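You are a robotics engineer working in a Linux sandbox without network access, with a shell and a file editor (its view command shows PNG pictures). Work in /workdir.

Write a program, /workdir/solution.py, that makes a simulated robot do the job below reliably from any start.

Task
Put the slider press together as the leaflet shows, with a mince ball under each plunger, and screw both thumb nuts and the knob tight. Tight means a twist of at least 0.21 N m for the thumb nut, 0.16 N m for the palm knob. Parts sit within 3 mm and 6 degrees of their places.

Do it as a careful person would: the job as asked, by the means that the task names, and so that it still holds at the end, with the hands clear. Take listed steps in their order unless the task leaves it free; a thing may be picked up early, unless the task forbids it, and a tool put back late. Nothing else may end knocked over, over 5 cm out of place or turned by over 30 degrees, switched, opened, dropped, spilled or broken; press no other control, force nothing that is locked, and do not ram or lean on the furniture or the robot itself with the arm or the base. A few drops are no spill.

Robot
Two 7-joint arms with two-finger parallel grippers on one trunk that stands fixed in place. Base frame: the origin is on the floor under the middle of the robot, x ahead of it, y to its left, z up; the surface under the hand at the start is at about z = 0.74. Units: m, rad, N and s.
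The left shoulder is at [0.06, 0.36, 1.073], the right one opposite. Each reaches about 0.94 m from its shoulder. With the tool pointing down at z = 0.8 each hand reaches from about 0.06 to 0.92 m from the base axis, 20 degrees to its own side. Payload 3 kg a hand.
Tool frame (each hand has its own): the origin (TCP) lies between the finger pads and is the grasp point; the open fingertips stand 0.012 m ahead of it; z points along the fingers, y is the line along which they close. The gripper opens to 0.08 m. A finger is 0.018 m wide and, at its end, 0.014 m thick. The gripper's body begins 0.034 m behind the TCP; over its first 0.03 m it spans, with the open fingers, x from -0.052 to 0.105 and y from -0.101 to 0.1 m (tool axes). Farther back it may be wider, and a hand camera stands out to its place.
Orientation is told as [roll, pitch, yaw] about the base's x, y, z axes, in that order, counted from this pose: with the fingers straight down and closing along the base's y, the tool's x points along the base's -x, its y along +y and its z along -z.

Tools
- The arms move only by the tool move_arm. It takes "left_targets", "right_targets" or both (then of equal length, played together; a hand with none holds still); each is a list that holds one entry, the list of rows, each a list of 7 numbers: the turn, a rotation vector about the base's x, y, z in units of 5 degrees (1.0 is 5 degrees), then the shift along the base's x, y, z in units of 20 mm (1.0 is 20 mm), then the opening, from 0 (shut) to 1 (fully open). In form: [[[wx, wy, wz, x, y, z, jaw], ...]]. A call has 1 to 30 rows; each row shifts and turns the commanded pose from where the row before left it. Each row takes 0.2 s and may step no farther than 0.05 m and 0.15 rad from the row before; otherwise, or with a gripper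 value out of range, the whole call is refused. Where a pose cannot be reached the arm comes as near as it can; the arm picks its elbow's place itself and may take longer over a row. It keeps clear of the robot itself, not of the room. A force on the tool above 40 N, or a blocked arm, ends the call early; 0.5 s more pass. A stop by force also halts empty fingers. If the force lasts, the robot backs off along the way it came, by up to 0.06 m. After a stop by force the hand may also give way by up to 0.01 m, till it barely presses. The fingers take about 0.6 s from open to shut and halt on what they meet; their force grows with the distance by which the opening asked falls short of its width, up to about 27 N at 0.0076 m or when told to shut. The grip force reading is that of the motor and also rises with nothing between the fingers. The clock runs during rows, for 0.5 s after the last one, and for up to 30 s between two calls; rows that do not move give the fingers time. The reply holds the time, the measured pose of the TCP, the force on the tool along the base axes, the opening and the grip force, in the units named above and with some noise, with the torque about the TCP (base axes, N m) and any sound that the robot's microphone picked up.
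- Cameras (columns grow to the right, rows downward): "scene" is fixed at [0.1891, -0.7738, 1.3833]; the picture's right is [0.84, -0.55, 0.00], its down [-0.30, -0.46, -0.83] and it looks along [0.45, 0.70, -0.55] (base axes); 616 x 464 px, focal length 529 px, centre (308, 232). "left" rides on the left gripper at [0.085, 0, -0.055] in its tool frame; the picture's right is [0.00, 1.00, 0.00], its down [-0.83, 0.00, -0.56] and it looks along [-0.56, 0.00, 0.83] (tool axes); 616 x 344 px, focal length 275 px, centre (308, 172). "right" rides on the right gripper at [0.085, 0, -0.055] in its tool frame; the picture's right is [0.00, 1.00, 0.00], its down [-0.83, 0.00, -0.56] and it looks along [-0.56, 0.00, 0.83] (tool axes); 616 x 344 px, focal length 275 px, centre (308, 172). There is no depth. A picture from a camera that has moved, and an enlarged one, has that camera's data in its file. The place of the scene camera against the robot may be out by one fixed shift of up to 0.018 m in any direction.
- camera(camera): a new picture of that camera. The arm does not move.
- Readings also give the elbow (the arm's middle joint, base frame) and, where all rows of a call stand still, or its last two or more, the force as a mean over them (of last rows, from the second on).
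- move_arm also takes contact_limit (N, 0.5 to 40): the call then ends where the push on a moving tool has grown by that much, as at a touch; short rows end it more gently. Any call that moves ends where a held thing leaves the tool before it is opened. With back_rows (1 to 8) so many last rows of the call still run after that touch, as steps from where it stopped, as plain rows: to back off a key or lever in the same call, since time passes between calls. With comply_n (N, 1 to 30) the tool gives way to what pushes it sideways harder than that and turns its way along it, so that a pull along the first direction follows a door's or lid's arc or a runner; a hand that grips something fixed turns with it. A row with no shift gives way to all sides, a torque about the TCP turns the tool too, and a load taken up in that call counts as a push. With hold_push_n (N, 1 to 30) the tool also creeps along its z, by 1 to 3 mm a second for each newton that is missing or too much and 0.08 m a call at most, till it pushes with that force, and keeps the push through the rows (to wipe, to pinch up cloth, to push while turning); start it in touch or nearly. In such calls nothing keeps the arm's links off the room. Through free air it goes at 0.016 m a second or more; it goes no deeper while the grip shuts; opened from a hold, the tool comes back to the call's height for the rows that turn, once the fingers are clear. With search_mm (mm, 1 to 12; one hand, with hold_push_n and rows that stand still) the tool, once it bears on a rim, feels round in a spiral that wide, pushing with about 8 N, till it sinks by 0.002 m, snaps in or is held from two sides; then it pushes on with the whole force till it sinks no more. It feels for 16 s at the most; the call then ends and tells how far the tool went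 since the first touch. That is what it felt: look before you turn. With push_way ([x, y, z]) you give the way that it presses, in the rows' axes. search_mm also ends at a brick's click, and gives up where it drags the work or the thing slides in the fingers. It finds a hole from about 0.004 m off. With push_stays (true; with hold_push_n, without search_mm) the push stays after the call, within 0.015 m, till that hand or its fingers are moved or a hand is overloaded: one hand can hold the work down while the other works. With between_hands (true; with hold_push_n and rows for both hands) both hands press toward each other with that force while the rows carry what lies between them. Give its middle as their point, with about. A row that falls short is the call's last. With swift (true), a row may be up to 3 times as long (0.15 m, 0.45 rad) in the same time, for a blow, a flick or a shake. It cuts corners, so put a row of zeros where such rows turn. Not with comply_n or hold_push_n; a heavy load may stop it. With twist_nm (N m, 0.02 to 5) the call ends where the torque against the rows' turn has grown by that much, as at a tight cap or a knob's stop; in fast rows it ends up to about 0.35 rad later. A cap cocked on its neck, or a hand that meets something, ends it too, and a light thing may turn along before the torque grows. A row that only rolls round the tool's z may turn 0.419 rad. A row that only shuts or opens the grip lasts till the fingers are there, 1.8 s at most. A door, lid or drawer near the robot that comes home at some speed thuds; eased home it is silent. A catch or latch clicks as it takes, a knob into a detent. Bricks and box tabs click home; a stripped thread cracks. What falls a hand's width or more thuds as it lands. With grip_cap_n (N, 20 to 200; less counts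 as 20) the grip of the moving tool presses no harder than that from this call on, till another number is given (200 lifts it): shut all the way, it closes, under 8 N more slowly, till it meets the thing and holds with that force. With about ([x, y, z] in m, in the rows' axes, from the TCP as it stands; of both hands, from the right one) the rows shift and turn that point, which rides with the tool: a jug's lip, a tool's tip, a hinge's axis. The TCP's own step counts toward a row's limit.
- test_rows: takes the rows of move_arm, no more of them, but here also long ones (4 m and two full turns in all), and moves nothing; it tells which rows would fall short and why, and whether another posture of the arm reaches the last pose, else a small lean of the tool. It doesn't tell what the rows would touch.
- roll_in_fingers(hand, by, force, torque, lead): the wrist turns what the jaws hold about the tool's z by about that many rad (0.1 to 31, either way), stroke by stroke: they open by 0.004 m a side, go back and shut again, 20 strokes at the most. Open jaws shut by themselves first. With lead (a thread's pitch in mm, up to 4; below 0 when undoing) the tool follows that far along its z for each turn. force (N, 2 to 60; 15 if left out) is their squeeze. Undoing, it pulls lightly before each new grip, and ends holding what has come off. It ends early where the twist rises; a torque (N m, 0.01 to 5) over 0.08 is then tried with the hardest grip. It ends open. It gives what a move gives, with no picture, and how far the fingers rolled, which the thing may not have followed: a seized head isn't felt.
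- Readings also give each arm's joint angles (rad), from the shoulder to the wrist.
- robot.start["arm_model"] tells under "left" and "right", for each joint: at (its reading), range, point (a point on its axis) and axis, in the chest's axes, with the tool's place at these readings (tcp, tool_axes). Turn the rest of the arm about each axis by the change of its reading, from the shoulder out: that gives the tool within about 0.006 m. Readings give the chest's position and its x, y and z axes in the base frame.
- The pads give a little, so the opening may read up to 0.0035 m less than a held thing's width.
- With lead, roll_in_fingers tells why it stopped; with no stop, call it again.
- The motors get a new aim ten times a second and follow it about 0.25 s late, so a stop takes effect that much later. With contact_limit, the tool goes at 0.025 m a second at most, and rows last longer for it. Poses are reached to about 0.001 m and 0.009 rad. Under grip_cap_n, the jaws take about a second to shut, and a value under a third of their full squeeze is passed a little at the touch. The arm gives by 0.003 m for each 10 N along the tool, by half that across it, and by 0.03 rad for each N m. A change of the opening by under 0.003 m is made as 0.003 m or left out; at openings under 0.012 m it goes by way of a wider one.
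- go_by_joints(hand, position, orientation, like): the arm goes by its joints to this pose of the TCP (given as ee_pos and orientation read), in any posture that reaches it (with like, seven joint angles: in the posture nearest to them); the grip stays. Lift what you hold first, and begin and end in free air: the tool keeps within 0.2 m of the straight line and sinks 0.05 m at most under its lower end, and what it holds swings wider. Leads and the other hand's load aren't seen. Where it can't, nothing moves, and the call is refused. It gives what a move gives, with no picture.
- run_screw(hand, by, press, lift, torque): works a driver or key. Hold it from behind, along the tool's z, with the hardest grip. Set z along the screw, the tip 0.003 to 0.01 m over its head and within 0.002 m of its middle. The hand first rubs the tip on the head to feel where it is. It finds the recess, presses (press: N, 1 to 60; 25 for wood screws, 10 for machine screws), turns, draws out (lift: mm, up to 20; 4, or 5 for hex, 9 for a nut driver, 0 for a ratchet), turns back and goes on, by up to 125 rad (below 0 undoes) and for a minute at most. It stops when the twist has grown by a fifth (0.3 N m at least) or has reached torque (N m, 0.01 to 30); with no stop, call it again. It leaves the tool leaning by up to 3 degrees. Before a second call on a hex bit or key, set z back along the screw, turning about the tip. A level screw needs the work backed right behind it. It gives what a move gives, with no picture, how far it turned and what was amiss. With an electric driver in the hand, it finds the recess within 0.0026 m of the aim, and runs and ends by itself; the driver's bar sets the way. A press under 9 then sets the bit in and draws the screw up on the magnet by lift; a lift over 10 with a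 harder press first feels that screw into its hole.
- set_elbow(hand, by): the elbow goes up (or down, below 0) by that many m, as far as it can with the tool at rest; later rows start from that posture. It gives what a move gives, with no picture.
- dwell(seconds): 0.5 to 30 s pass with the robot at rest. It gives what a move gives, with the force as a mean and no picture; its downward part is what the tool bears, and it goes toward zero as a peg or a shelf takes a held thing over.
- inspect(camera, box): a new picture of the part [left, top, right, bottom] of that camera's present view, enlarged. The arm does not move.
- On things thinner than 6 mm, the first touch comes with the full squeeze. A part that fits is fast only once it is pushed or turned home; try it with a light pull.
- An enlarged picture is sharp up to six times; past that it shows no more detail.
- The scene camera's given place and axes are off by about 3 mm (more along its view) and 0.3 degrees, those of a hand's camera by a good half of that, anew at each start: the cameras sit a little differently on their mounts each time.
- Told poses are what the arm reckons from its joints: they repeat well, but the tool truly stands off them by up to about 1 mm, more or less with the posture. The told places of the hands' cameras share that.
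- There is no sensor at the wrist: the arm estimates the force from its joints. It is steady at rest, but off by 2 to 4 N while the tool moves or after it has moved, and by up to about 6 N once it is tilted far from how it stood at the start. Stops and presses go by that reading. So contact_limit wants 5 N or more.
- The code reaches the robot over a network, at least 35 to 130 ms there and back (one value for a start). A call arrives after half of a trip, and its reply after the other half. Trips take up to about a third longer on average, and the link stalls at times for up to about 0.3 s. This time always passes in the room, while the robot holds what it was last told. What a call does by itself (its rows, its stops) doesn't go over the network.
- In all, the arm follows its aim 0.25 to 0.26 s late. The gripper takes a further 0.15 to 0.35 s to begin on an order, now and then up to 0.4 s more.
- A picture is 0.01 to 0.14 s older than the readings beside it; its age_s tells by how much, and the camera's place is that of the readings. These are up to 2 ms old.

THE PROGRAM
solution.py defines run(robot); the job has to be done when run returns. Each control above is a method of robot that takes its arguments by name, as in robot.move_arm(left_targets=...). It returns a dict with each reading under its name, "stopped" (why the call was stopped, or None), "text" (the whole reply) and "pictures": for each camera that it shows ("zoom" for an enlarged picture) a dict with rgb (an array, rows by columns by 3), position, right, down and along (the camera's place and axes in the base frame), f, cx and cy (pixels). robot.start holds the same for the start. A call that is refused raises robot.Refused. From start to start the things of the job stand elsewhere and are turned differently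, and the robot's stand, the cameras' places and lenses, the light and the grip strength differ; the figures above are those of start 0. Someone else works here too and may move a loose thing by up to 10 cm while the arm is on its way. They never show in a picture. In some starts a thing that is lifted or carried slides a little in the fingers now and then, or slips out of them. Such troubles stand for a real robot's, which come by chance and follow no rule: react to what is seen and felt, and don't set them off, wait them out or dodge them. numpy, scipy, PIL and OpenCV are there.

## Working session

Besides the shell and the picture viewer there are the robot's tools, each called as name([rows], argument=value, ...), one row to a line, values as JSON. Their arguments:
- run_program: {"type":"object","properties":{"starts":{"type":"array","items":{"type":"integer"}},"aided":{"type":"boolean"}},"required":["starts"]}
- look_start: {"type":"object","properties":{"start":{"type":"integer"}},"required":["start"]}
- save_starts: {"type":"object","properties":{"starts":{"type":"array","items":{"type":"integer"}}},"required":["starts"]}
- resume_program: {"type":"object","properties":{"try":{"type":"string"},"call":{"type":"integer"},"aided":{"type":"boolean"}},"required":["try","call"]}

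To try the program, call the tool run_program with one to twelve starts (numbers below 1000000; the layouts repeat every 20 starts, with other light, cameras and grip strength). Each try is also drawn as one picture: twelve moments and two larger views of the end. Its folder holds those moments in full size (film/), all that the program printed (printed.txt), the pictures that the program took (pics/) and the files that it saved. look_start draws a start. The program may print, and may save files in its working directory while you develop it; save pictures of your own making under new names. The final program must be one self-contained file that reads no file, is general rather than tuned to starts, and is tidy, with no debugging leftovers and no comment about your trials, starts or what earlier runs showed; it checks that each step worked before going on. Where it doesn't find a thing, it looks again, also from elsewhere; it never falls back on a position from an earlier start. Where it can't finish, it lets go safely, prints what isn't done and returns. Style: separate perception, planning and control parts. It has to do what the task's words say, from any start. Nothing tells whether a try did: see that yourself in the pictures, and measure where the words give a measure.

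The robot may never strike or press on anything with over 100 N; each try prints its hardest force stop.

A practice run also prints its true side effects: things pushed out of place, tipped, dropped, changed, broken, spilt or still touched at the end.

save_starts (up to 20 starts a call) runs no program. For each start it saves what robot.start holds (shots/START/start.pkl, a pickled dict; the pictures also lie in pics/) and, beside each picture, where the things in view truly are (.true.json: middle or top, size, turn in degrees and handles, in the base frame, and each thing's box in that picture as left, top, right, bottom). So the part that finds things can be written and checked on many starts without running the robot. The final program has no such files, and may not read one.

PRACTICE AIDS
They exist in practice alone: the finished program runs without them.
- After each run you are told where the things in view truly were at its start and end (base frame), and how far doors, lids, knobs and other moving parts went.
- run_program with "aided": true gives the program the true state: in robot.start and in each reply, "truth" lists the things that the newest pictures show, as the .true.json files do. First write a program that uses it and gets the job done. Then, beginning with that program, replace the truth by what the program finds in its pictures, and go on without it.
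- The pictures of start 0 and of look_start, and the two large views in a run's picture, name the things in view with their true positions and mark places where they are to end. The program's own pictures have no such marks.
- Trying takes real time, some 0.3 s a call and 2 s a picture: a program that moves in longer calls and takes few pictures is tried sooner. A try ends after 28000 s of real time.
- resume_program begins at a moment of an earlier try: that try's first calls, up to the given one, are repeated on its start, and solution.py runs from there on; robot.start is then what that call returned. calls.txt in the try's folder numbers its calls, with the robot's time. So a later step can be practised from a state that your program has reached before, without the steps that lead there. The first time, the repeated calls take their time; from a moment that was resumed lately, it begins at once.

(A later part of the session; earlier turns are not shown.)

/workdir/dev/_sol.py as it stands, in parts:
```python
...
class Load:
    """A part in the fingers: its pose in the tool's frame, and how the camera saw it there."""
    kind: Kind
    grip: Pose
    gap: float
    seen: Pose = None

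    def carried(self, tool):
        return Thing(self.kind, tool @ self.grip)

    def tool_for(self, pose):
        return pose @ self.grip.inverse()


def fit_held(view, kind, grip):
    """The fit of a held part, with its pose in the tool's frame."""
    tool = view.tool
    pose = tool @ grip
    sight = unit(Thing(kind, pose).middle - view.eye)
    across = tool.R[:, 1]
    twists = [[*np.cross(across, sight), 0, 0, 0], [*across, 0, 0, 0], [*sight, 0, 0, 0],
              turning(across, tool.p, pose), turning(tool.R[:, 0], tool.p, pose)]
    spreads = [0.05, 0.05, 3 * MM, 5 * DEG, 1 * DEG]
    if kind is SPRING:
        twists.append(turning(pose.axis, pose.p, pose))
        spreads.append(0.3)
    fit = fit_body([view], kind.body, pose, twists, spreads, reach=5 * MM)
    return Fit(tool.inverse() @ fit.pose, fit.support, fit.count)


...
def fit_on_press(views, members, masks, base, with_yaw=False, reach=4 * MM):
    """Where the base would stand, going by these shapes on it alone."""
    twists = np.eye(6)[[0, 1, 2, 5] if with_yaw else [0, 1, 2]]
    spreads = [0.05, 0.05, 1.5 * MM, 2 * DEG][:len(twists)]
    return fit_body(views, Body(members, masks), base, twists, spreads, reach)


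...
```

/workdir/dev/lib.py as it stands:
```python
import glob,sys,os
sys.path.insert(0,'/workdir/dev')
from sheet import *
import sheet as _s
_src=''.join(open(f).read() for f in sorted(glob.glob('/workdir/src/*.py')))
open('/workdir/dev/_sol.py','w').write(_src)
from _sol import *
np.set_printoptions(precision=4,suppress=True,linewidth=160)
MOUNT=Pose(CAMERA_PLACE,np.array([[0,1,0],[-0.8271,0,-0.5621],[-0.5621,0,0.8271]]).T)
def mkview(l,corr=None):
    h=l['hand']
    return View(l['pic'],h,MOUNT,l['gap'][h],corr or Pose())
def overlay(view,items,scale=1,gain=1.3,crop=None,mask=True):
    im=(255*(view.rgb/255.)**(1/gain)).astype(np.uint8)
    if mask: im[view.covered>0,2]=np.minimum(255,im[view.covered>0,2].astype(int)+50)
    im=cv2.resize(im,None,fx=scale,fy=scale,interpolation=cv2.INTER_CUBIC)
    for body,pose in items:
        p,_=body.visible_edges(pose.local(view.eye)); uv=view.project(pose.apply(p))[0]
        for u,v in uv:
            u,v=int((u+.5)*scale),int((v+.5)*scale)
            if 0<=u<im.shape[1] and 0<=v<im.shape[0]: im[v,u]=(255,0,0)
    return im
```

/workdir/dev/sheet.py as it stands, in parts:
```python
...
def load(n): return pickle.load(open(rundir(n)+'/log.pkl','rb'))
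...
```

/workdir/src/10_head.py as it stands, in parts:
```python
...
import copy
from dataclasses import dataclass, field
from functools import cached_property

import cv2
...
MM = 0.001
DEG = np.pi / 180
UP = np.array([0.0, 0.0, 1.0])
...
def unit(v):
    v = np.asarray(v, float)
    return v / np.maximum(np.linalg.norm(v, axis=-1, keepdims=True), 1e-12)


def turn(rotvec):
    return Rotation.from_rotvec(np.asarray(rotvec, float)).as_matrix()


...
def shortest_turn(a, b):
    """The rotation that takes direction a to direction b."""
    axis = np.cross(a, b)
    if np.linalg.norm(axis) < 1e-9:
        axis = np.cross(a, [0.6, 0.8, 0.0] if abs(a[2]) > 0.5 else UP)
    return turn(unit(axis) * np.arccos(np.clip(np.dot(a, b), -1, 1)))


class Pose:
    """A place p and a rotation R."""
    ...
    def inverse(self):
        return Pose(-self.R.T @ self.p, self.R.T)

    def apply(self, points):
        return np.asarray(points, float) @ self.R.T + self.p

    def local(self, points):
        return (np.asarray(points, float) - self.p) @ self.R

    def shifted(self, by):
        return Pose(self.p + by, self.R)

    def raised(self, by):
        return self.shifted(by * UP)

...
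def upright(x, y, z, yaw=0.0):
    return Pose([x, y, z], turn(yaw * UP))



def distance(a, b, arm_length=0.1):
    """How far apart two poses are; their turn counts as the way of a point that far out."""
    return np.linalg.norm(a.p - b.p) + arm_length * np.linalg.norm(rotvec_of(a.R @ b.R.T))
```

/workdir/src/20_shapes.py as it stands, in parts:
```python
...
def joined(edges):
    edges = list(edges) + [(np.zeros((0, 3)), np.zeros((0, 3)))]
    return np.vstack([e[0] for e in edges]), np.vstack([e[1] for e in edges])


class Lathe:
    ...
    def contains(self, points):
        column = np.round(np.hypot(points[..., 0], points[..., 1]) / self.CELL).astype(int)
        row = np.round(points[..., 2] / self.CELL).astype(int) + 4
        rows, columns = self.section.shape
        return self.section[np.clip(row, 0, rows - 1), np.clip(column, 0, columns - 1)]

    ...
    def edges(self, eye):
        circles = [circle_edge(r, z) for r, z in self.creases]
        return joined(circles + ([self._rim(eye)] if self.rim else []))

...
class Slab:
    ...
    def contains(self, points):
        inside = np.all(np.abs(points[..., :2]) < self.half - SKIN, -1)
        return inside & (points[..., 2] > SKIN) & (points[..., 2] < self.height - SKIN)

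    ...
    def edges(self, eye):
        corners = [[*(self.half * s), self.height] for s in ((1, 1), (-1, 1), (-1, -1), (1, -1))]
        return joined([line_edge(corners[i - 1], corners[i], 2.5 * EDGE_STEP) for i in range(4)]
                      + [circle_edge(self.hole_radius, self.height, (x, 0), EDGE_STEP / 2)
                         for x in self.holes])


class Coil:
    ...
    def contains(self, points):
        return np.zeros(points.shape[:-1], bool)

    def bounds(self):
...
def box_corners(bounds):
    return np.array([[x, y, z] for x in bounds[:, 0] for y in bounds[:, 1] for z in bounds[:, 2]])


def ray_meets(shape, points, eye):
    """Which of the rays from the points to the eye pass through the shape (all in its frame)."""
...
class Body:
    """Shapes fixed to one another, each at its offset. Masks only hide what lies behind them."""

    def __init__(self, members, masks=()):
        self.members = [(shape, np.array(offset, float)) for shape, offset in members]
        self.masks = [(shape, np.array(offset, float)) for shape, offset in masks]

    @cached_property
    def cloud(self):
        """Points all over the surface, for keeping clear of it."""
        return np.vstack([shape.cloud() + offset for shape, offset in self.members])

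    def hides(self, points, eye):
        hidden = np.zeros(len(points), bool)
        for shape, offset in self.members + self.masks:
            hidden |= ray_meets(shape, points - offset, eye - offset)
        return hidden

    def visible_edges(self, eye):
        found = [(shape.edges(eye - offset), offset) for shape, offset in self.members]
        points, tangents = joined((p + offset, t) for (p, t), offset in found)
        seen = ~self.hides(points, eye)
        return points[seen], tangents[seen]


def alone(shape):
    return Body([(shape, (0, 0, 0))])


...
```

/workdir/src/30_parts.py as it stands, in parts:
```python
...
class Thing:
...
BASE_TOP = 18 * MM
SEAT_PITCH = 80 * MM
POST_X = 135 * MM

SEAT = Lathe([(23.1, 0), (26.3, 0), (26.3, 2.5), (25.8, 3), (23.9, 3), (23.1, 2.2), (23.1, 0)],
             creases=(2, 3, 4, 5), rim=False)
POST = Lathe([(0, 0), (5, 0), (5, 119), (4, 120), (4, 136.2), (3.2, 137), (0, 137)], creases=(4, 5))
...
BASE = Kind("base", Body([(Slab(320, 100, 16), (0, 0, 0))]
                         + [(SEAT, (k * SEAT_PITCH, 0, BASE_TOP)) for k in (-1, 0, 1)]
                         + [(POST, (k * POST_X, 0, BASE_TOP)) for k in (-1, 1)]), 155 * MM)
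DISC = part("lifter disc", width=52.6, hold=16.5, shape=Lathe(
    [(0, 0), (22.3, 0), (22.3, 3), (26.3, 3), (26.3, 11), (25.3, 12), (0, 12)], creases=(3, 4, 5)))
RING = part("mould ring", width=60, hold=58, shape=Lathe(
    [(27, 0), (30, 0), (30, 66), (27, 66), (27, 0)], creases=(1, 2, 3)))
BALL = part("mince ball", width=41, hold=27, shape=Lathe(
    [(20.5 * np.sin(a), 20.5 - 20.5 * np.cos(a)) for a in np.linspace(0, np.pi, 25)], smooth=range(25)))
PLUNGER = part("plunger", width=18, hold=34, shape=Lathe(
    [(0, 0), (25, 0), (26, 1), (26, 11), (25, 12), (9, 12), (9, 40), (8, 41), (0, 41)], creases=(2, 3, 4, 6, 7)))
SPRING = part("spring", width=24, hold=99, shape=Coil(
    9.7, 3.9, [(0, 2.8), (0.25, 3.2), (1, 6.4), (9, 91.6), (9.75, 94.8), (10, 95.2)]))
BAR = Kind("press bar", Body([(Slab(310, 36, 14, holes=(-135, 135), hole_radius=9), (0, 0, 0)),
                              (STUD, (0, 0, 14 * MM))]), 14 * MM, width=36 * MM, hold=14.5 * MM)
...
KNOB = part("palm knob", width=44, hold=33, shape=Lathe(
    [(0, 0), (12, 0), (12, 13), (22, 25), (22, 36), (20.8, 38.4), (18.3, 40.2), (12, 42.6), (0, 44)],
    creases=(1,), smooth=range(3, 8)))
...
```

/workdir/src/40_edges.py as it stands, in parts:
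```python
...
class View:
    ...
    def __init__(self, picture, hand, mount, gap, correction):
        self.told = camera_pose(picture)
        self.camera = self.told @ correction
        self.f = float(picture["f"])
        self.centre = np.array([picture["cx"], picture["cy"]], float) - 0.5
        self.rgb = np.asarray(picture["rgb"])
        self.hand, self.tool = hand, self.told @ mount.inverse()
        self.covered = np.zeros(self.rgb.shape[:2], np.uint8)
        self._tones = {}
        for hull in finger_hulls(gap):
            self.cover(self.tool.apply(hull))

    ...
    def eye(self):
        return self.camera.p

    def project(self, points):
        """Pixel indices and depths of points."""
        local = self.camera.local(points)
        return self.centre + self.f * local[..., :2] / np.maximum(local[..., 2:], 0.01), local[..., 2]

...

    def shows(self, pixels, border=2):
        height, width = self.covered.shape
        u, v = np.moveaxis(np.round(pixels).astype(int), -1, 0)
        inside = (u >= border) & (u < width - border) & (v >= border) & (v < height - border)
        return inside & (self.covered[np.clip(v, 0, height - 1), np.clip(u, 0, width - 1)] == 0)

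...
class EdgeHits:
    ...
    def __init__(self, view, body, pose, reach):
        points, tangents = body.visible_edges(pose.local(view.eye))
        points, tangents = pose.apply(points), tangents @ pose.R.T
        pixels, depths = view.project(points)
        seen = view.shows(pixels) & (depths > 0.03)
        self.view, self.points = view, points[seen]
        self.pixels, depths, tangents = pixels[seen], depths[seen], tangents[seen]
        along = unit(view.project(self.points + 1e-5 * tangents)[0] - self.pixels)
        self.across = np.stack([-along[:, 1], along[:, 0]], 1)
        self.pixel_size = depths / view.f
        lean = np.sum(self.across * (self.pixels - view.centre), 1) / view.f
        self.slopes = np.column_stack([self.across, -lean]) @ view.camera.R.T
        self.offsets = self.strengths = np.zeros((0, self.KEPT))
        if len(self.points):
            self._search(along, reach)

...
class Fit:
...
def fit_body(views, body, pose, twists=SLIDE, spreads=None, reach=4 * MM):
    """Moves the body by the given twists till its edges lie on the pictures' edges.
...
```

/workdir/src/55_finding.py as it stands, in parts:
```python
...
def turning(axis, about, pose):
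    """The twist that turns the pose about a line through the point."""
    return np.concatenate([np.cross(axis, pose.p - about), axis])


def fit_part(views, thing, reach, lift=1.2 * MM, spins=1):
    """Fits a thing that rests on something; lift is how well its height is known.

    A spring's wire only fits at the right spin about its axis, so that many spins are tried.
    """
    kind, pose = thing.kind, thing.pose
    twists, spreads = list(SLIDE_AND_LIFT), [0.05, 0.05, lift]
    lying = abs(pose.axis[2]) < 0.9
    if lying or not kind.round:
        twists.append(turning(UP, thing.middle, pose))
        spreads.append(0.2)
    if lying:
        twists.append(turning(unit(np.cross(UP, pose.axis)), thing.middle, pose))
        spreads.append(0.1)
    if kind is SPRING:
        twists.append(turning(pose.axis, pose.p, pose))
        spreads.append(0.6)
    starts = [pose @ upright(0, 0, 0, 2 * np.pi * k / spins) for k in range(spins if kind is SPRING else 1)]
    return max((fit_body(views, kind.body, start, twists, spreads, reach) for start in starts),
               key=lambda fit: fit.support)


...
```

```bash
cd /workdir && ls runs runs/006_start0 shots | head -60; cat runs/006_start0/trace.txt | head -150; cat dev/sv2.py
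```

```text
runs:
002_start2
003_start0
004_start0
005_start0
005_start1
005_start10
005_start11
005_start2
005_start3
005_start4
005_start5
005_start6
005_start7
005_start8
005_start9
006_start0
007_start0

runs/006_start0:
calls.txt
film
film.png
fits.pkl
pics
printed.txt
solution.py
trace.txt

shots:
0
1
10
11
12
13
14
15
16
17
18
19
2
3
4
5
6
7
8
9
[41 56] survey base [582.  -89.3 739.6] -89.7 {'disc': 3, 'ring': 3, 'ball': 3, 'plunger': 3, 'spring': 2, 'bar': 1, 'bush': 2, 'nut': 2, 'knob': 1}
[41 56] TAKE lifter disc right [ 369.3 -113.4  740.1] yaw38
[43 68]     fit#0 lifter disc sup0.79 n343 d_tool [-0.3 -0.6  0.8] rot [0. 0. 0.]
[45 71]     move r z15.7 F [ 1.2  0.2 -0.4] Tz-0.02 gap69.1 gf0 
[45 71]     feel False [-0.5 -0.9 -0.1]
[46 71]     fit#1 lifter disc sup0.76 n656 d_tool [ 0.1  0.1 -0.2] rot [0. 0. 0.]
[49 74]     settle [-0.2 -0.1  0. ] [-0.2  0.2  0.2] yaw38
[50 76]     move r z16.0 F [0.6 0.9 0.6] Tz-0.02 gap51.2 gf27 
[52 77]     fit#2 lifter disc sup0.72 n195 d_tool [-0.  -0.3 -0.3] rot [-0.   0.5  0. ]
[52 77] PUT lifter disc 0.0
[56 81]     fit#3 press sup0.79 n2545 d_tool [-0.5  0.  -0.1] rot [-0. -0.  0.]
[57 81]     fit#4 lifter disc sup0.73 n192 d_tool [-0.1  0.2  0.2] rot [ 0.   0.1 -0. ]
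[60 84]     settle [0.2 0.6 0.6] [ 0.1  0.2 -0. ] yaw30
[61 85]     move r z34.0 F [0.2 0.2 0.6] Tz-0.07 gap51.2 gf27 stopped in row 2 (right hand): the force on the tool changed by as much as was asked; the commanded pose now lies on the row's line, as far along as the tool got
[61 85]     feel True [-0.1  0.4 -0.1]
[62 87]     move r z34.0 F [0.2 0.2 0.9] Tz-0.07 gap60.2 gf0 
[64 88] TAKE lifter disc left [423.1 309.3 740.2] yaw-7
[67 96]     fit#5 lifter disc sup0.79 n342 d_tool [0.1 0.1 0.7] rot [0. 0. 0.]
[69 98]     move l z16.7 F [ 1.1 -1.2 -0.7] Tz-0.22 gap69.1 gf0 
[69 98]     feel False [ 0.1 -0.4  0.8]
[70 98]     fit#6 lifter disc sup0.77 n661 d_tool [ 0.  -0.1 -0.2] rot [0. 0. 0.]
[73 101]     settle [-0.2 -0.7  0.9] [-0.4  0.2 -0. ] yaw-7
[74 103]     move l z17.1 F [ 0.8 -0.6  0.4] Tz-0.19 gap50.9 gf27 
[76 104]     fit#7 lifter disc sup0.59 n206 d_tool [-0.3 -2.3 -0.4] rot [-0.1  0.6  0. ]
[76 104] PUT lifter disc -0.08
[80 110]     fit#8 press sup0.74 n1209 d_tool [-1.1  0.4 -0.2] rot [-0.  -0.  -0.1]
[81 110]     fit#9 lifter disc sup0.70 n199 d_tool [-1.   1.1  0. ] rot [-0.1 -0.2  0. ]
[84 113]     settle [-0.9 -0.1 -0.5] [-0.3  0.2 -0.5] yaw-67
[85 114]     move l z35.8 F [ 0.6 -0.6 -0.1] Tz-0.16 gap50.9 gf27 stopped in row 2 (left hand): the force on the tool changed by as much as was asked; the commanded pose now lies on the row's line, as far along as the tool got
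[85 114]     feel True [0.  0.1 0.5]
[86 115]     move l z35.8 F [ 0.4 -1.  -0.2] Tz-0.17 gap61.1 gf0 
[88 116] TAKE lifter disc left [408.4 420.7 740.7] yaw7
[90 122]     fit#10 lifter disc sup0.80 n342 d_tool [0.3 0.1 1.3] rot [0. 0. 0.]
[92 124]     move l z16.6 F [ 1.1 -1.1 -0.2] Tz-0.20 gap69.1 gf0 
[92 124]     feel False [-0.1  0.6  0.7]
[93 124]     fit#11 lifter disc sup0.86 n657 d_tool [-0.1 -0.1  0. ] rot [0. 0. 0.]
[96 127]     settle [-0.1  0.2  0.3] [0.  0.  0.2] yaw7
[97 129]     move l z16.3 F [ 1.2 -0.8 -0.1] Tz-0.14 gap51.2 gf27 
[99 130]     fit#12 lifter disc sup0.56 n202 d_tool [-0.1 -2.5 -0.9] rot [ 0.2  0.6 -0. ]
[99 130] PUT lifter disc 0.08
[103 138]     fit#13 press sup0.70 n1027 d_tool [-1.4  0.5  0.2] rot [ 0.   0.  -0.3]
[104 138]     fit#14 lifter disc sup0.70 n202 d_tool [-2.   1.   1.2] rot [-0.1 -1.3  0. ]
[107 141]     settle [ 0.3 -0.3  0. ] [0.  0.1 0.2] yaw-45
[108 142]     move l z35.2 F [ 1.1 -0.7  0.3] Tz0.00 gap51.2 gf28 
[108 142]     feel False [0.3 0.8 0.9]
[109 143]     move l z35.3 F [ 1.2 -0.7  0.5] Tz0.00 gap61.1 gf0 
[111 144] TAKE mould ring right [700.7 -91.9 738.3] yaw22
[114 154]     fit#15 mould ring sup0.75 n475 d_tool [-0.1  0.5  0.5] rot [0. 0. 0.]
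[116 158]     move r z55.9 F [ 2.4 -0.1  2.3] Tz0.12 gap76.2 gf0 
[116 158]     feel False [ 0.2 -0.7  0.1]
[117 158]     fit#16 mould ring sup0.67 n855 d_tool [ 0.2 -0.1 -1.1] rot [0. 0. 0.]
[120 160]     settle [-0.2 -0.7 -0. ] [ 0.2 -0.5 -0.1] yaw22
[121 162]     move r z57.2 F [1.5 1.2 0. ] Tz0.13 gap60.2 gf26 
[123 163]     fit#17 mould ring sup0.66 n272 d_tool [-0.8  0.1  0.7] rot [-0.5  0.3 -0. ]
[123 163] PUT mould ring 0.0
[127 167]     fit#18 press sup0.89 n589 d_tool [-0.5  0.1  0. ] rot [-0.  0. -0.]
[128 167]     fit#19 mould ring sup0.75 n271 d_tool [-0.1  0.   0.1] rot [ 0.3  0.  -0. ]
[131 170]     settle [0.1 0.1 0.1] [0.3 0.2 0.1] yaw30
[132 171]     move r z75.1 F [0.2 0.5 1.3] Tz0.19 gap60.2 gf27 stopped in row 4 (right hand): the force on the tool changed by as much as was asked; the commanded pose now lies on the row's line, as far along as the tool got
[132 171]     feel True [0.  0.2 1.3]
[133 173]     move r z75.2 F [-0.5  1.2 -0.5] Tz0.17 gap67.8 gf0 
[135 174] TAKE mould ring left [754.4 252.2 739.1] yaw-7
[138 183]     fit#20 mould ring sup0.74 n475 d_tool [-0.3  0.2  0.9] rot [0. 0. 0.]
[140 186]     move l z57.0 F [ 1.1 -0.8  1.2] Tz-0.11 gap76.2 gf0 
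[140 186]     feel False [0.4 0.5 0.8]
[141 186]     fit#21 mould ring sup0.74 n858 d_tool [-0.  -0.1 -0.2] rot [0. 0. 0.]
[144 188]     settle [ 0.1  1.  -0.1] [-0.  -0.2  0.1] yaw-7
[145 190]     move l z56.3 F [-0.2 -0.8 -0.3] Tz-0.17 gap59.8 gf27 
[147 191]     fit#22 mould ring sup0.67 n265 d_tool [-0.5 -2.4  0.3] rot [ 0.1  0.3 -0. ]
[147 191] PUT mould ring -0.08
[151 197]     fit#23 press sup0.88 n721 d_tool [-1.3  0.6 -0.5] rot [-0.   0.  -0.3]
[152 197]     fit#24 mould ring sup0.83 n260 d_tool [-1.1  1.5 -0.5] rot [-0. -0.  0.]
[155 200]     settle [-0.2  0.4  0.4] [0.1 0.1 0. ] yaw-60
[156 201]     move l z74.4 F [-1.1  1.6  1.5] Tz-0.16 gap59.8 gf27 
[156 201]     feel False [0.3 0.2 0.4]
[157 203]     move l z74.4 F [ 0.3 -1.4 -0.5] Tz-0.13 gap67.8 gf0 
[159 205] TAKE mould ring right [613.9 139.1 739. ] yaw38
[162 216]     fit#25 mould ring sup0.80 n476 d_tool [0.3 1.1 0.2] rot [0. 0. 0.]
[164 219]     move r z56.5 F [ 0.   0.8 -0.1] Tz-0.03 gap76.2 gf0 
[164 219]     feel False [-0.4 -0.1 -0.3]
[165 219]     fit#26 mould ring sup0.73 n871 d_tool [-0.2  0.   0.3] rot [0. 0. 0.]
[168 222]     settle [ 0.2 -0.9 -0.1] [0.3 0.  0.3] yaw38
[169 223]     move r z56.5 F [ 1.2  1.4 -1.7] Tz-0.10 gap59.2 gf27 
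[171 224]     fit#27 mould ring sup0.67 n254 d_tool [-1.   0.4  0.3] rot [-0.5  0.4 -0. ]
[171 224] PUT mould ring 0.08
[175 230]     fit#28 press sup0.87 n742 d_tool [-0.5 -0.6  0.2] rot [-0.  0. -0.]
[176 230]     fit#29 mould ring sup0.75 n253 d_tool [-0.2 -0.5 -0.2] rot [ 0.2  0.  -0. ]
[179 233]     settle [0.6 0.4 0.4] [0.2 0.1 0.3] yaw60
[180 235]     move r z74.7 F [-0.4  1.1  1.3] Tz0.04 gap59.2 gf27 
[180 235]     feel False [ 0.  -0.3  1.4]
[181 236]     move r z74.7 F [ 0.   1.5 -1. ] Tz0.02 gap68.2 gf0 
[183 238] TAKE mince ball right [ 575.4 -453.4  739. ] yaw-98
[185 244]     fit#30 mince ball sup0.75 n82 d_tool [-4.3 -5.2 -0.5] rot [0. 0. 0.]
[187 247]     move r z26.2 F [0.3 2.  0. ] Tz0.08 gap57.0 gf0 
[187 247]     feel False [-0.3  0.4 -0.3]
[188 247]     fit#31 mince ball sup0.55 n214 d_tool [-0.   1.2 -0.6] rot [0. 0. 0.]
[191 250]     settle [ 0.5  0.6 -0.1] [-0.  -0.1  0.2] yaw-98
[192 251]     move r z27.0 F [0.3 2.1 1.7] Tz0.00 gap40.0 gf6 
[194 252]     fit#32 mince ball sup0.70 n70 d_tool [-0.6  1.8  0.8] rot [ 0.  0. -0.]
[194 252] PUT mince ball 0.0
[198 260]     fit#33 press sup0.86 n873 d_tool [-0.3  0.3 -1.8] rot [0. 0. 0.]
[199 260]     fit#34 mince ball sup0.62 n71 d_tool [ 0.2 -0.1  0.6] rot [-0.   0.5 -0. ]
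[202 262]     settle [ 0.1 -0.6 -0.3] [0.  0.  0.4] yaw30
[203 264]     move r z96.3 F [-0.7 -0.2  0. ] Tz0.14 gap40.0 gf4 
[203 264]     feel False [-0.6  1.3 -0.5]
[204 265]     move r z96.4 F [-0.5 -0.2  0.3] Tz0.10 gap49.0 gf0 
[206 266] TAKE mince ball left [ 393.  -320.3  740.3] yaw-68
[209 276]     fit#35 mince ball sup0.56 n52 d_tool [-1.   0.3 -0.1] rot [0. 0. 0.]
[211 277]     move l z359.7 F [-0.8 -0.9  0. ] Tz-0.29 gap57.0 gf0 
[212 278]     move l z359.6 F [-0.7 -0.9 -0.1] Tz-0.28 gap57.0 gf0 
[213 279]     move l z359.6 F [-0.6 -1.   0.1] Tz-0.29 gap57.0 gf0 
[213 279]     feel False [ -1.1  85.4 332.1]
[214 279]     fit#36 mince ball sup0.51 n108 d_tool [-0.1 -0.2  0. ] rot [0. 0. 0.]
[217 282]     settle [ -1.   85.6 332.2] [ 0.3 -0.   8. ] yaw-68
[218 283]     move l z359.6 F [-0.8 -1.   0. ] Tz-0.28 gap37.8 gf0 
[220 284]     fit#37 mince ball sup0.18 n47 d_tool [ 2.  -3.   1.4] rot [ 0.  -0.3  0. ]
[220 284] PUT mince ball -0.08
[225 292]     fit#38 press sup0.86 n788 d_tool [-2.2 -0.8 -1.7] rot [0. 0. 0.]
[226 292]     fit#39 mince ball sup0.46 n48 d_tool [2.3 0.6 0.9] rot [0.  0.1 0. ]
[229 294]     settle [-0.1  0.   0.2] [-0.  -0.2 -0.3] yaw-45
[230 296]     move l z428.3 F [-0.1 -1.7  0. ] Tz-0.24 gap37.8 gf0 
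[230 296]     feel False [ 0.4  0.2 -0.5]
[231 297]     move l z428.1 F [-0.1 -1.6 -0.2] Tz-0.26 gap49.0 gf0 
[233 298] TAKE mince ball right [ 706.7 -216.7  739.9] yaw30
[236 307]     fit#40 mince ball sup0.56 n75 d_tool [-0.3  0.3 -0.2] rot [0. 0. 0.]
[238 310]     move r z26.8 F [1.4 0.  1.8] Tz0.10 gap57.0 gf0 
[238 310]     feel False [ 0.1 -0.6 -0.3]
[239 310]     fit#41 mince ball sup0.70 n212 d_tool [-1.1 -0.3  0.8] rot [0. 0. 0.]
[242 312]     settle [-0.3  0.2 -0.3] [ 0.3 -0.3  0.2] yaw30
[243 314]     move r z26.1 F [-0.4  0.8  1.9] Tz0.05 gap39.7 gf4 
[245 315]     fit#42 mince ball sup0.82 n74 d_tool [-0.5  0.1 -0.4] rot [ 0.  -0.4  0. ]
[245 315] PUT mince ball 0.08
[249 319]     fit#43 press sup0.72 n873 d_tool [-1.1 -0.7 -0.9] rot [0. 0. 0.]
[250 319]     fit#44 mince ball sup0.78 n74 d_tool [ 0.1 -0.5  0.5] rot [ 0.  -0.1  0. ]
[253 322]     settle [ 0.6  0.8 -0.8] [ 0.2 -0.2 -0.2] yaw45
[254 323]     move r z96.4 F [-0.4 -0.2 -0.3] Tz0.00 gap39.7 gf4 
[254 323]     feel False [-0.9 -0.5  0.6]
[255 324]     move r z96.4 F [-0.1  0.6 -0.1] Tz0.02 gap48.6 gf0 
[257 325] TAKE plunger left [687.8 109.3 739.5] yaw-22
[260 334]     fit#45 plunger sup0.70 n439 d_tool [ 0.5 -0.2 -1. ] rot [0. 0. 0.]
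[262 337]     move l z34.9 F [-0.4 -1.3  0. ] Tz-0.10 gap33.9 gf0 
[262 337]     feel False [-0.3 -0.4  0.4]
[263 337]     fit#46 plunger sup0.70 n796 d_tool [-0.2  0.   0.5] rot [0. 0. 0.]
[266 340]     settle [ 0.3 -0.1 -0.2] [ 0.3  0.3 -0.1] yaw-22
[267 341]     move l z33.5 F [ 0.2 -0.3 -0.7] Tz0.00 gap17.9 gf27 
[269 342]     fit#47 plunger sup0.72 n244 d_tool [-0.4 -1.4 -0.2] rot [-0.6 -0.6  0. ]
[269 342] PUT plunger 0.0
[273 347]     fit#48 press sup0.86 n710 d_tool [-1.3 -0.3 -1.5] rot [0. 0. 0.]
[274 347]     fit#49 plunger sup0.71 n243 d_tool [-0.2 -0.1 -0.6] rot [ 0.1 -0.4  0. ]
[277 350]     settle [ 0.1 -0.2 -0.5] [-0.1  0.1  0.1] yaw-38
from lib import *
import time,json,_sol
fp=_sol.fit_part; log=[]
def spy(v,t,*a,**k):
    f=fp(v,t,*a,**k); log.append((t.kind.name.split()[-1],round(f.support,2))); return f
_sol.fit_part=spy
run=sys.argv[2] if len(sys.argv)>2 else '5'
for s in eval(sys.argv[1]):
    L=load(f'{run}:{s}'); t0=time.time(); log.clear()
    F=Finder([mkview(l) for l in L if l['tag']=='survey']); b=F.find(BASE,1)[0]
    C={h:calibrate([mkview(l) for l in L if l['tag']=='calib' and l['hand']==h],BASE.body,b.pose)[0] for h in HANDS}; log.clear()
    F=Finder([mkview(l,C[l['hand']]) for l in L if l['tag']=='survey'],F.room)
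    T=F.find(BASE,1)+find_all(F,PARTS)
    tr=[t for l in L for t in (l['truth'] or [])]+json.load(open(f'/workdir/shots/{s}/pics/000_scene.true.json'))['things']
    err=max(min(np.linalg.norm(t.middle[:2]-u['centre'][:2]) for t in T if t.kind.name.split()[-1]==u['name'].split()[-1]) for u in tr)
    d={}
    for k,v in log: d.setdefault(k,[]).append(v)
    print(s,len(T),'err %.4f'%err,str(d).replace("'",'').replace(' ','').replace('0.','.'),[(t.middle,t.pose.axis) for t in T if t.pose.tilt>.3],round(time.time()-t0))
```

View /workdir/start0/pics/000_scene.png

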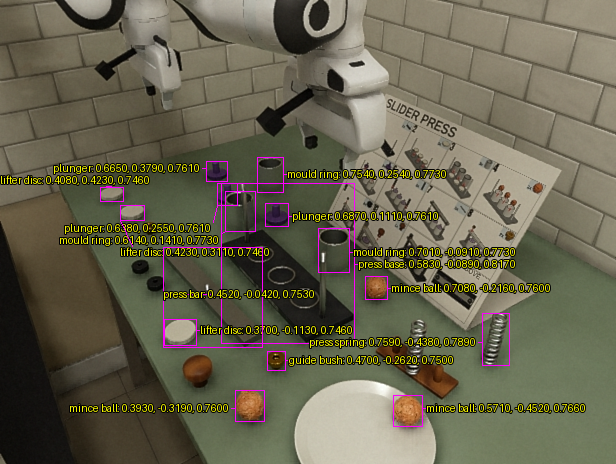

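```bash
cd /workdir && sed -n 150,400p runs/006_start0/trace.txt | grep -v "fit#\|settle" | cut -c1-260 | sed 's/stopped in row.*asked.*/STOP/' | tail -75; cat runs/006_start0/printed.txt | head; tail -5 runs/006_start0/calls.txt
```

```text
[332 416]     feel False [ 0.4 -0.2 -1.3]
[337 419]     move r z100.8 F [-1.   0.9  0.8] Tz-0.01 gap24.0 gf27 
[339 421] PUT spring -0.135
[348 436]     move r z124.7 F [0.  1.3 1. ] Tz0.07 gap24.0 gf27 
[348 436]     feel False [-0.1  0.4  0.8]
[349 438]     move r z124.8 F [-0.1  1.2  1.5] Tz0.07 gap32.0 gf0 
[351 439] TAKE spring right [ 757.5 -439.8  740.6] yaw-7
[355 446]     move r z98.6 F [-0.9 -0.1  1. ] Tz0.04 gap40.0 gf0 
[355 446]     feel False [-0.1 -0.2 -0.9]
[360 450]     move r z98.6 F [-1.5  0.3  0.9] Tz-0.08 gap24.3 gf27 
[362 451] PUT spring 0.135
[371 466]     move r z123.8 F [0.8 1.1 0.3] Tz0.01 gap24.3 gf27 
[371 466]     feel False [-0.6  0.3  0.7]
[372 467]     move r z123.9 F [0.8 1.1 0.7] Tz-0.01 gap32.3 gf0 
[374 469] MISHAP no hand can take a press bar to its place
[375 470]     move l z360.1 F [ 1.7 -0.7  0.1] Tz-0.07 gap26.2 gf0 
[395 488] survey base [582.  -92.3 739.5] -89.7 {'disc': 0, 'ring': 0, 'ball': 0, 'plunger': 0, 'spring': 0, 'bar': 1, 'bush': 2, 'nut': 2, 'knob': 1}
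[395 488] MISHAP no hand can take a press bar to its place
[396 495]     move l z359.6 F [ 0.3 -1.1 -0.5] Tz-0.10 gap26.2 gf0 
[397 496]     move r z359.0 F [ 0.5  1.9 -1.2] Tz0.07 gap32.3 gf0 
[416 514] survey base [582.3 -89.4 739.5] -89.7 {'disc': 0, 'ring': 0, 'ball': 0, 'plunger': 0, 'spring': 0, 'bar': 1, 'bush': 2, 'nut': 2, 'knob': 1}
[416 514] TAKE press bar left [451.6 -42.7 739.1] yaw-86
[420 528]     move l z12.9 F [ 0.2 -1.2  0.1] Tz-0.10 gap52.2 gf0 
[420 528]     feel False [0.1 0.5 0.2]
[425 533]     move l z13.5 F [-0.7 -1.8 -0.3] Tz-0.17 gap35.8 gf27 
[427 534] PUT press bar 0
[436 545]     move l z129.4 F [ 0.5 -1.5 -1.3] Tz-0.24 gap35.8 gf27 
[436 545]     feel False [-0.2  0.4  1. ]
[437 546]     move l z128.4 F [ 1.2 -2.  -0.5] Tz-0.23 gap43.8 gf0 
[439 547] TAKE guide bush right [431.  213.5 739.3] yaw60
[444 561]     move r z23.6 F [-1.3  0.4  0.4] Tz0.00 gap44.2 gf0 
[444 561]     feel False [-0.5 -0.2 -0. ]
[449 566]     move r z24.9 F [ 0.6 -0.1  0.1] Tz0.01 gap27.2 gf27 
[451 567] PUT guide bush -0.135
[460 577]     move r z151.6 F [-0.7  0.4 -1.9] Tz-0.04 gap27.2 gf27 STOP
[460 577]     feel True [ 0.   0.7 10.2]
[461 579]     move r z152.9 F [ 1.2 -0.6 -1. ] Tz-0.12 gap36.2 gf0 
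[463 580] TAKE guide bush right [ 469.  -262.6  738.8] yaw15
[467 586]     move r z23.9 F [0.9 1.9 0.6] Tz0.12 gap44.2 gf0 
[467 586]     feel False [ 0.7 -0.5  0.1]
[472 591]     move r z24.3 F [ 2.1 -0.1 -1.1] Tz0.12 gap27.2 gf26 
[474 592] PUT guide bush 0.135
[483 602]     move r z142.5 F [ 0.4  1.5 -0.3] Tz-0.02 gap27.2 gf26 STOP
[483 602]     feel True [-0.1 -0.1  1.7]
[484 604]     move r z142.5 F [-1.1  0.6 -0.1] Tz-0.03 gap36.2 gf0 
[486 605] TAKE thumb nut left [378.4  26.5 739.8] yaw-45
[491 616]     move l z15.0 F [ 0.4 -0.9 -0.4] Tz-0.07 gap48.0 gf0 
[491 616]     feel False [-0.6  0.3 -0.4]
[494 619]     move l z16.0 F [-0.1 -0.2 -0.2] Tz-0.11 gap30.7 gf27 
[496 620] PUT thumb nut -0.135
[505 630]     move l z171.0 F [ 0.3 -0.8  0.1] Tz-0.12 gap30.7 gf27 STOP
[505 630]     feel True [ 0.6 -0.4  1.4]
[506 653]     roll l z167.8 F [-1.2  0.1 -0.2] Tz-0.20 gap0.0 gf7 the grip shut on nothing fingers rolled: 3.84 strokes: 2
[507 654]     move l z167.8 F [-1.1  0.1 -0.5] Tz-0.18 gap40.0 gf0 
[509 655] TAKE thumb nut right [371.   93.2 739.6] yaw52
[514 668]     move r z13.5 F [1.3 0.1 1.5] Tz0.19 gap48.3 gf0 
[514 668]     feel False [-1.1 -0.7 -1.2]
[519 673]     move r z15.5 F [0.8 0.6 1.4] Tz0.10 gap31.4 gf27 
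[521 674] PUT thumb nut 0.135
[530 684]     move r z170.8 F [1.8 1.2 0.4] Tz0.00 gap31.4 gf27 
[530 684]     feel False [-0.3 -0.6  0.7]
[531 748]     roll r z167.6 F [-0.2  0.7 -0.3] Tz-0.07 gap49.0 gf0  fingers rolled: 17.453 strokes: 7
[532 812]     roll r z164.7 F [0.9 2.1 2. ] Tz-0.14 gap47.4 gf0  fingers rolled: 15.708 strokes: 6
[533 858]     roll r z163.1 F [ 1.3  0.2 -1.3] Tz0.19 gap47.4 gf0 the twist at the wrist rose to the torque asked for fingers rolled: 6.353 strokes: 5
[534 860]     move r z163.1 F [ 1.3  0.2 -1.2] Tz0.19 gap40.3 gf0 
[536 861] TAKE palm knob left [ 354.8 -214.8  740.8] yaw-60
[541 875]     move l z33.5 F [ 1.2 -1.1 -1.5] Tz-0.01 gap60.2 gf0 
[541 875]     feel False [-0.2 -1.  -0.3]
[546 880]     move l z34.0 F [ 0.7 -1.4  0.6] Tz-0.12 gap40.6 gf27 
[548 881] PUT palm knob 0
[557 890]     move l z170.0 F [ 0.9 -2.2  0. ] Tz-0.21 gap40.6 gf27 
[557 890]     feel False [ 0.1  0.4 -0.1]
[558 915]     roll l z166.2 F [ 0.9 -1.   0.2] Tz-0.15 gap0.0 gf5 the grip shut on nothing heard: thud fingers rolled: 3.84 strokes: 2
[559 916]     move l z166.2 F [ 0.9 -0.9  0.3] Tz-0.14 gap51.8 gf0 
[562 922] END
MISHAP no hand can take a press bar to its place
MISHAP no hand can take a press bar to its place
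558 914.9 s roll_in_fingers
559 916.1 s move_arm
560 917.3 s move_arm
561 917.4 s inspect
562 922.2 s move_arm
```

```bash
cd /workdir && python3 - <<'E'
import json,glob
d=json.load(open('shots/1/pics/000_scene.true.json'))
print(d.keys()); 
for t in d['things'][:16:3]: print(t)
import collections
S=collections.defaultdict(set)
for f in glob.glob('shots/*/pics/*.true.json'):
    for t in json.load(open(f))['things']: S[t['name']].add(tuple(t['size']))
for k,v in S.items(): print(k,sorted(v)[:6],len(v))
E
cat runs/007_start0/printed.txt | head -40
```

```text
dict_keys(['time_s', 'things'])
{'name': 'press base', 'centre': [0.519, -0.141, 0.817], 'size': [0.32, 0.1, 0.155], 'yaw': -89.0, 'tilt': 0, 'foot_top_z': [0.74, 0.895], 'box': [284, 162, 390, 324]}
{'name': 'mince ball', 'centre': [0.705, -0.432, 0.76], 'size': [0.041, 0.041, 0.041], 'yaw': -102.0, 'tilt': 0, 'foot_top_z': [0.74, 0.781], 'box': [489, 329, 516, 356]}
{'name': 'mould ring', 'centre': [0.614, 0.094, 0.773], 'size': [0.06, 0.06, 0.066], 'yaw': -82.0, 'tilt': 0, 'foot_top_z': [0.74, 0.806], 'box': [324, 167, 351, 205]}
{'name': 'lifter disc', 'centre': [0.423, 0.298, 0.746], 'size': [0.053, 0.053, 0.012], 'yaw': 117.0, 'tilt': 0, 'foot_top_z': [0.74, 0.752], 'box': [229, 161, 250, 173]}
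{'name': 'plunger', 'centre': [0.522, 0.198, 0.761], 'size': [0.052, 0.052, 0.041], 'yaw': -123.0, 'tilt': 0, 'foot_top_z': [0.74, 0.781], 'box': [276, 166, 298, 188]}
{'name': 'guide bush', 'centre': [0.363, -0.148, 0.75], 'size': [0.028, 0.028, 0.021], 'yaw': -77.0, 'tilt': 0, 'foot_top_z': [0.74, 0.761], 'box': [245, 268, 261, 284]}
press base [(0.32, 0.1, 0.155)] 1
lifter disc [(0.053, 0.053, 0.012)] 1
mould ring [(0.06, 0.06, 0.066)] 1
mince ball [(0.041, 0.041, 0.041)] 1
plunger [(0.052, 0.052, 0.041)] 1
press bar [(0.31, 0.036, 0.026)] 1
press spring [(0.025, 0.025, 0.098)] 1
guide bush [(0.028, 0.028, 0.021)] 1
arr [-16.3 103.4  53.7] cam [-15.76 101.48  52.97]
dw [-16.4 103.4  53.7] cam [-15.76 101.48  52.97]
dw [-16.4 103.4  53.7] cam [-15.76 101.48  52.97]
zero [-16.4 103.4  53.7] cam [-15.76 101.48  52.97]
x+.3 [-16.4 103.4  53.7] cam [-15.76 101.48  52.97]
x+.3 [-15.5 102.8  53.6] cam [-15.05 100.64  53.04]
x+.3 [-15.4 102.8  53.6] cam [-14.93 100.7   53.31]
x+.3 [-14.9 103.6  53.5] cam [-14.59 101.8   53.34]
x+.3 [-15.1 103.4  53.6] cam [-14.59 101.8   53.34]
x-.3 [-15.1 103.4  53.6] cam [-14.59 101.8   53.34]
x-.3 [-15.1 103.4  53.6] cam [-14.59 101.8   53.34]
x-.3 [-15.1 103.4  53.6] cam [-14.59 101.8   53.34]
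x-.3 [-15.1 103.4  53.6] cam [-14.59 101.8   53.34]
x-.3 [-16.4 103.1  53.8] cam [-16.24 101.48  53.59]
y+1 long [-15.9 103.9  53.9] cam [-15.58 102.12  53.3 ]
y-1 long [-15.9 103.9  53.9] cam [-15.58 102.12  53.3 ]
z-10 [-16.1 103.4  43.9] cam [-15.51 101.45  43.3 ]
z-10 cl [-16.  103.6  37.7] cam [-15.71 101.59  37.37]
dw [-15.9 103.6  37.8] cam [-15.61 101.59  37.37]
STOP left stopped in row 10 (left hand): the arm was blocked (forearm on something outside); the commanded pose is now the measured one
arr [-0.4  0.3  0.3] cam [ 0.49 -2.11 -0.27]
dw [ 0.1 -0.2  0.4] cam [ 0.39 -2.06 -0.17]
dw [ 0.  -0.3  0.3] cam [ 0.39 -2.16 -0.17]
zero [ 0.  -0.3  0.3] cam [ 0.39 -2.06 -0.17]
x+.3 [ 0.  -0.3  0.3] cam [ 0.39 -2.06 -0.17]
x+.3 [ 0.  -0.3  0.3] cam [ 0.39 -2.06 -0.17]
x+.3 [ 0.9 -0.2  0.6] cam [ 1.29 -2.16  0.03]
x+.3 [ 0.8 -0.1  0.6] cam [ 1.29 -2.06  0.03]
x+.3 [ 0.8 -0.1  0.6] cam [ 1.29 -2.06  0.03]
x-.3 [ 0.8 -0.1  0.6] cam [ 1.29 -2.06  0.03]
x-.3 [ 0.8 -0.1  0.6] cam [ 1.29 -2.06  0.03]
x-.3 [ 0.8 -0.1  0.6] cam [ 1.29 -2.06  0.03]
x-.3 [ 0.8 -0.1  0.6] cam [ 1.29 -2.06  0.03]
x-.3 [0.  0.5 0.8] cam [ 0.19 -1.46  0.03]
y+1 long [0.  0.4 0.8] cam [ 0.19 -1.56  0.13]
y-1 long [0.  0.4 0.8] cam [ 0.19 -1.56  0.13]
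z-10 [ 0.   0.  -9.3] cam [ 0.19 -1.86 -9.87]
z-10 cl [ -0.4   0.1 -20. ] cam [ -0.01  -1.66 -20.07]
dw [ -0.4   0.2 -20. ] cam [ -0.01  -1.66 -20.17]
STOP left stopped in row 4 (left hand): the arm was blocked (forearm on something outside); the commanded pose is now the measured one
```

```bash
cd /workdir && cp -r src dev/src_old_006 && python3 - <<'E'
import re
def sub(f,a,b):
    s=open(f).read(); assert s.count(a)==1,(f,a,s.count(a)); open(f,'w').write(s.replace(a,b))
sub('src/10_head.py','from dataclasses import dataclass, field\nfrom functools import cached_property\n','from dataclasses import dataclass, replace\nfrom functools import cached_property\nfrom itertools import permutations\n')
sub('src/10_head.py','    return Pose([x, y, z], turn(yaw * UP))\n\n\n\n','    return Pose([x, y, z], turn(yaw * UP))\n\n\n')
sub('src/20_shapes.py','''    """Shapes fixed to one another, each at its offset. Masks only hide what lies behind them."""

    def __init__(self, members, masks=()):
        self.members = [(shape, np.array(offset, float)) for shape, offset in members]
        self.masks = [(shape, np.array(offset, float)) for shape, offset in masks]
''','''    """Shapes fixed to one another, each at its offset."""

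    def __init__(self, members):
        self.members = [(shape, np.array(offset, float)) for shape, offset in members]
''')
sub('src/20_shapes.py','''    def hides(self, points, eye):
        hidden = np.zeros(len(points), bool)
        for shape, offset in self.members + self.masks:
            hidden |= ray_meets(shape, points - offset, eye - offset)
        return hidden

    def visible_edges(self, eye):
        found = [(shape.edges(eye - offset), offset) for shape, offset in self.members]
        points, tangents = joined((p + offset, t) for (p, t), offset in found)
        seen = ~self.hides(points, eye)
''','''    def hides(self, points, eye, own_edges=False):
        """Which points the body hides. A coil sorts out its own edges, and hides all else."""
        hidden = np.zeros(len(points), bool)
        for shape, offset in self.members:
            if not (own_edges and isinstance(shape, Coil)):
                hidden |= ray_meets(shape, points - offset, eye - offset)
        return hidden

    def visible_edges(self, eye):
        found = [(shape.edges(eye - offset), offset) for shape, offset in self.members]
        points, tangents = joined((p + offset, t) for (p, t), offset in found)
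        seen = ~self.hides(points, eye, own_edges=True)
''')
sub('src/20_shapes.py','        return np.zeros(points.shape[:-1], bool)\n','        return self.envelope.contains(points)\n')
sub('src/40_edges.py','''        self._tones = {}
        for hull''','''        self.around, self._tones = [], {}
        for hull''')
sub('src/40_edges.py','''    def shows(self, pixels, border=2):''','''    def among(self, things):
        """The same view with these things known to stand about."""
        view = copy.copy(self)
        view.around = things
        return view

    def unhidden(self, points):
        hidden = np.zeros(len(points), bool)
        for thing in self.around:
            hidden |= thing.kind.body.hides(thing.pose.local(points), thing.pose.local(self.eye))
        return ~hidden

    def shows(self, pixels, border=2):''')
sub('src/40_edges.py','seen = view.shows(pixels) & (depths > 0.03)','seen = view.shows(pixels) & (depths > 0.03) & view.unhidden(points)')
sub('src/55_finding.py','''def fit_part(views, thing, reach, lift=1.2 * MM, spins=1):
    """Fits a thing that rests on something; lift is how well its height is known.
''','''def fit_part(views, thing, reach, lift=1.2 * MM, spins=1, tilt=0.0):
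    """Fits a thing that rests on something; lift and tilt tell how far off these may be.
''')
sub('src/55_finding.py','''        spreads.append(0.1)
    if kind is SPRING:''','''        spreads.append(0.1)
    elif tilt:
        twists += [turning(axis, thing.middle, pose) for axis in np.eye(3)[:2]]
        spreads += [tilt, tilt]
    if kind is SPRING:''')
E
cat > src/58_measuring.py <<'E'


# ======================================================================================
# Perception: what is known of the table, of the press and of a part in the fingers
# ======================================================================================

@dataclass
class Scene:
    """The base's pose, the things that stand about, and the places that are filled."""
    room: Room
    base: Pose
    props: list
    loose: list
    done: list

    def fitted(self):
        return [Thing(place.kind, place.pose(self.base)) for place in self.done]

    def things(self):
        return [Thing(BASE, self.base)] + self.props + self.loose + self.fitted()

    def neighbours(self, thing):
        """What may hide the thing from a camera close by."""
        return [other for other in self.things() if other is not thing
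                and (not other.kind.round or np.linalg.norm(other.middle - thing.middle) < 0.17)]

    def without(self, thing):
        return replace(self, loose=[other for other in self.loose if other is not thing])


def press_with(places):
    """The base and the parts on it as one thing, but for the springs, whose spin is not known."""
    members = [(shape, offset + [place.x, 0, place.foot]) for place in places if place.kind is not SPRING
               for shape, offset in place.kind.body.members]
    return replace(BASE, body=Body(BASE.body.members + members))


def motion_between(kind, before, after):
    """The motion that takes a part from one pose to another, without a round part's spin."""
    R = shortest_turn(before.axis, after.axis) if kind.round else after.R @ before.R.T
    return Pose(after.p - R @ before.p, R)


@dataclass
class Load:
    """A part in the fingers: its pose in the tool's frame, and how the camera saw it there."""
    kind: Kind
    grip: Pose
    gap: float
    seen: Fit = None

    def carried(self, tool):
        return Thing(self.kind, tool @ self.grip)

    def tool_for(self, pose):
        return pose @ self.grip.inverse()

    def follow(self, fit):
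        """Takes over a slide that a new fit shows; tells whether there was one."""
        grip = motion_between(self.kind, self.seen.pose, fit.pose) @ self.grip
        slid = distance(grip, self.grip, 0.02) > 1.2 * MM
        if slid:
            self.grip, self.seen = grip, fit
        return slid


def fit_held(view, kind, grip, reach=5 * MM):
    """The fit of a held part, with its pose in the tool's frame."""
    tool = view.tool
    pose = tool @ grip
    sight = unit(Thing(kind, pose).middle - view.eye)
    across = tool.R[:, 1]
    twists = [[*np.cross(across, sight), 0, 0, 0], [*across, 0, 0, 0], [*sight, 0, 0, 0],
              turning(across, tool.p, pose), turning(tool.R[:, 0], tool.p, pose)]
    spreads = [0.05, 0.05, 3 * MM, 5 * DEG, 1 * DEG]
    if kind is SPRING:
        twists.append(turning(pose.axis, pose.p, pose))
        spreads.append(0.3)
    if kind is BAR:
        twists.append(turning(tool.axis, tool.p, pose))
        spreads.append(1 * DEG)
    fit = fit_body([view], kind.body, pose, twists, spreads, reach)
    return Fit(tool.inverse() @ fit.pose, fit.support, fit.count)


def landmark(place, base):
    """What a part is lined up with: its shapes on the base, and the corners of what to look at."""
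    if place.kind in (DISC, RING):
        body, extent = BASE.body, [[-50, -50, 16], [50, 50, 20]]
    elif place.kind is BAR:
        body, extent = BASE.body, [[-160, -50, 0], [160, 50, 155]]
    elif place.kind in (BALL, PLUNGER):
        body, extent = RING.body.shifted([place.x, 0, BASE_TOP]), [[-30, -30, 50], [30, 30, 84]]
    elif place.kind is KNOB:
        body, extent = BAR.body.shifted([0, 0, BAR_FOOT]), [[-25, -20, 125], [25, 20, 142]]
    else:
        body, extent = alone(POST).shifted([place.x, 0, BASE_TOP]), [[-15, -15, 110], [15, 15, 155]]
    return body, base.apply(box_corners(np.array(extent) * MM) + [place.x, 0, 0])


def fit_landmark(views, body, base):
    """Where the base would stand, going by these shapes on it alone."""
    twists = np.eye(6)[[0, 1, 2, 5] if body is BASE.body else [0, 1, 2]]
    return fit_body(views, body, base, twists, [0.05, 0.05, 1.5 * MM, 2 * DEG][:len(twists)], 5 * MM)


def shows_mince(view, point):
    """Whether the picture has the colour of mince round the point."""
    pixel, depth = view.project(point)
    half = int(5 * MM * view.f / depth)
    u, v = np.round(pixel).astype(int)
    patch = view.rgb[max(v - half, 0):v + half + 1, max(u - half, 0):u + half + 1].reshape(-1, 3).astype(float)
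    return len(patch) > 0 and np.mean(patch[:, 0] > 1.3 * patch[:, 2] + 4) > 0.6
E
python3 - <<'E'
def sub(f,a,b):
    s=open(f).read(); assert s.count(a)==1,(f,a,s.count(a)); open(f,'w').write(s.replace(a,b))
sub('/workdir/src/20_shapes.py','''    @cached_property
    def cloud(self):''','''    def shifted(self, by):
        return Body([(shape, offset + by) for shape, offset in self.members])

    @cached_property
    def cloud(self):''')
sub('/workdir/src/30_parts.py','POST_X = 135 * MM\n','POST_X = 135 * MM\nBAR_FOOT = 116 * MM\n')
E
```

```text
(no output)
```

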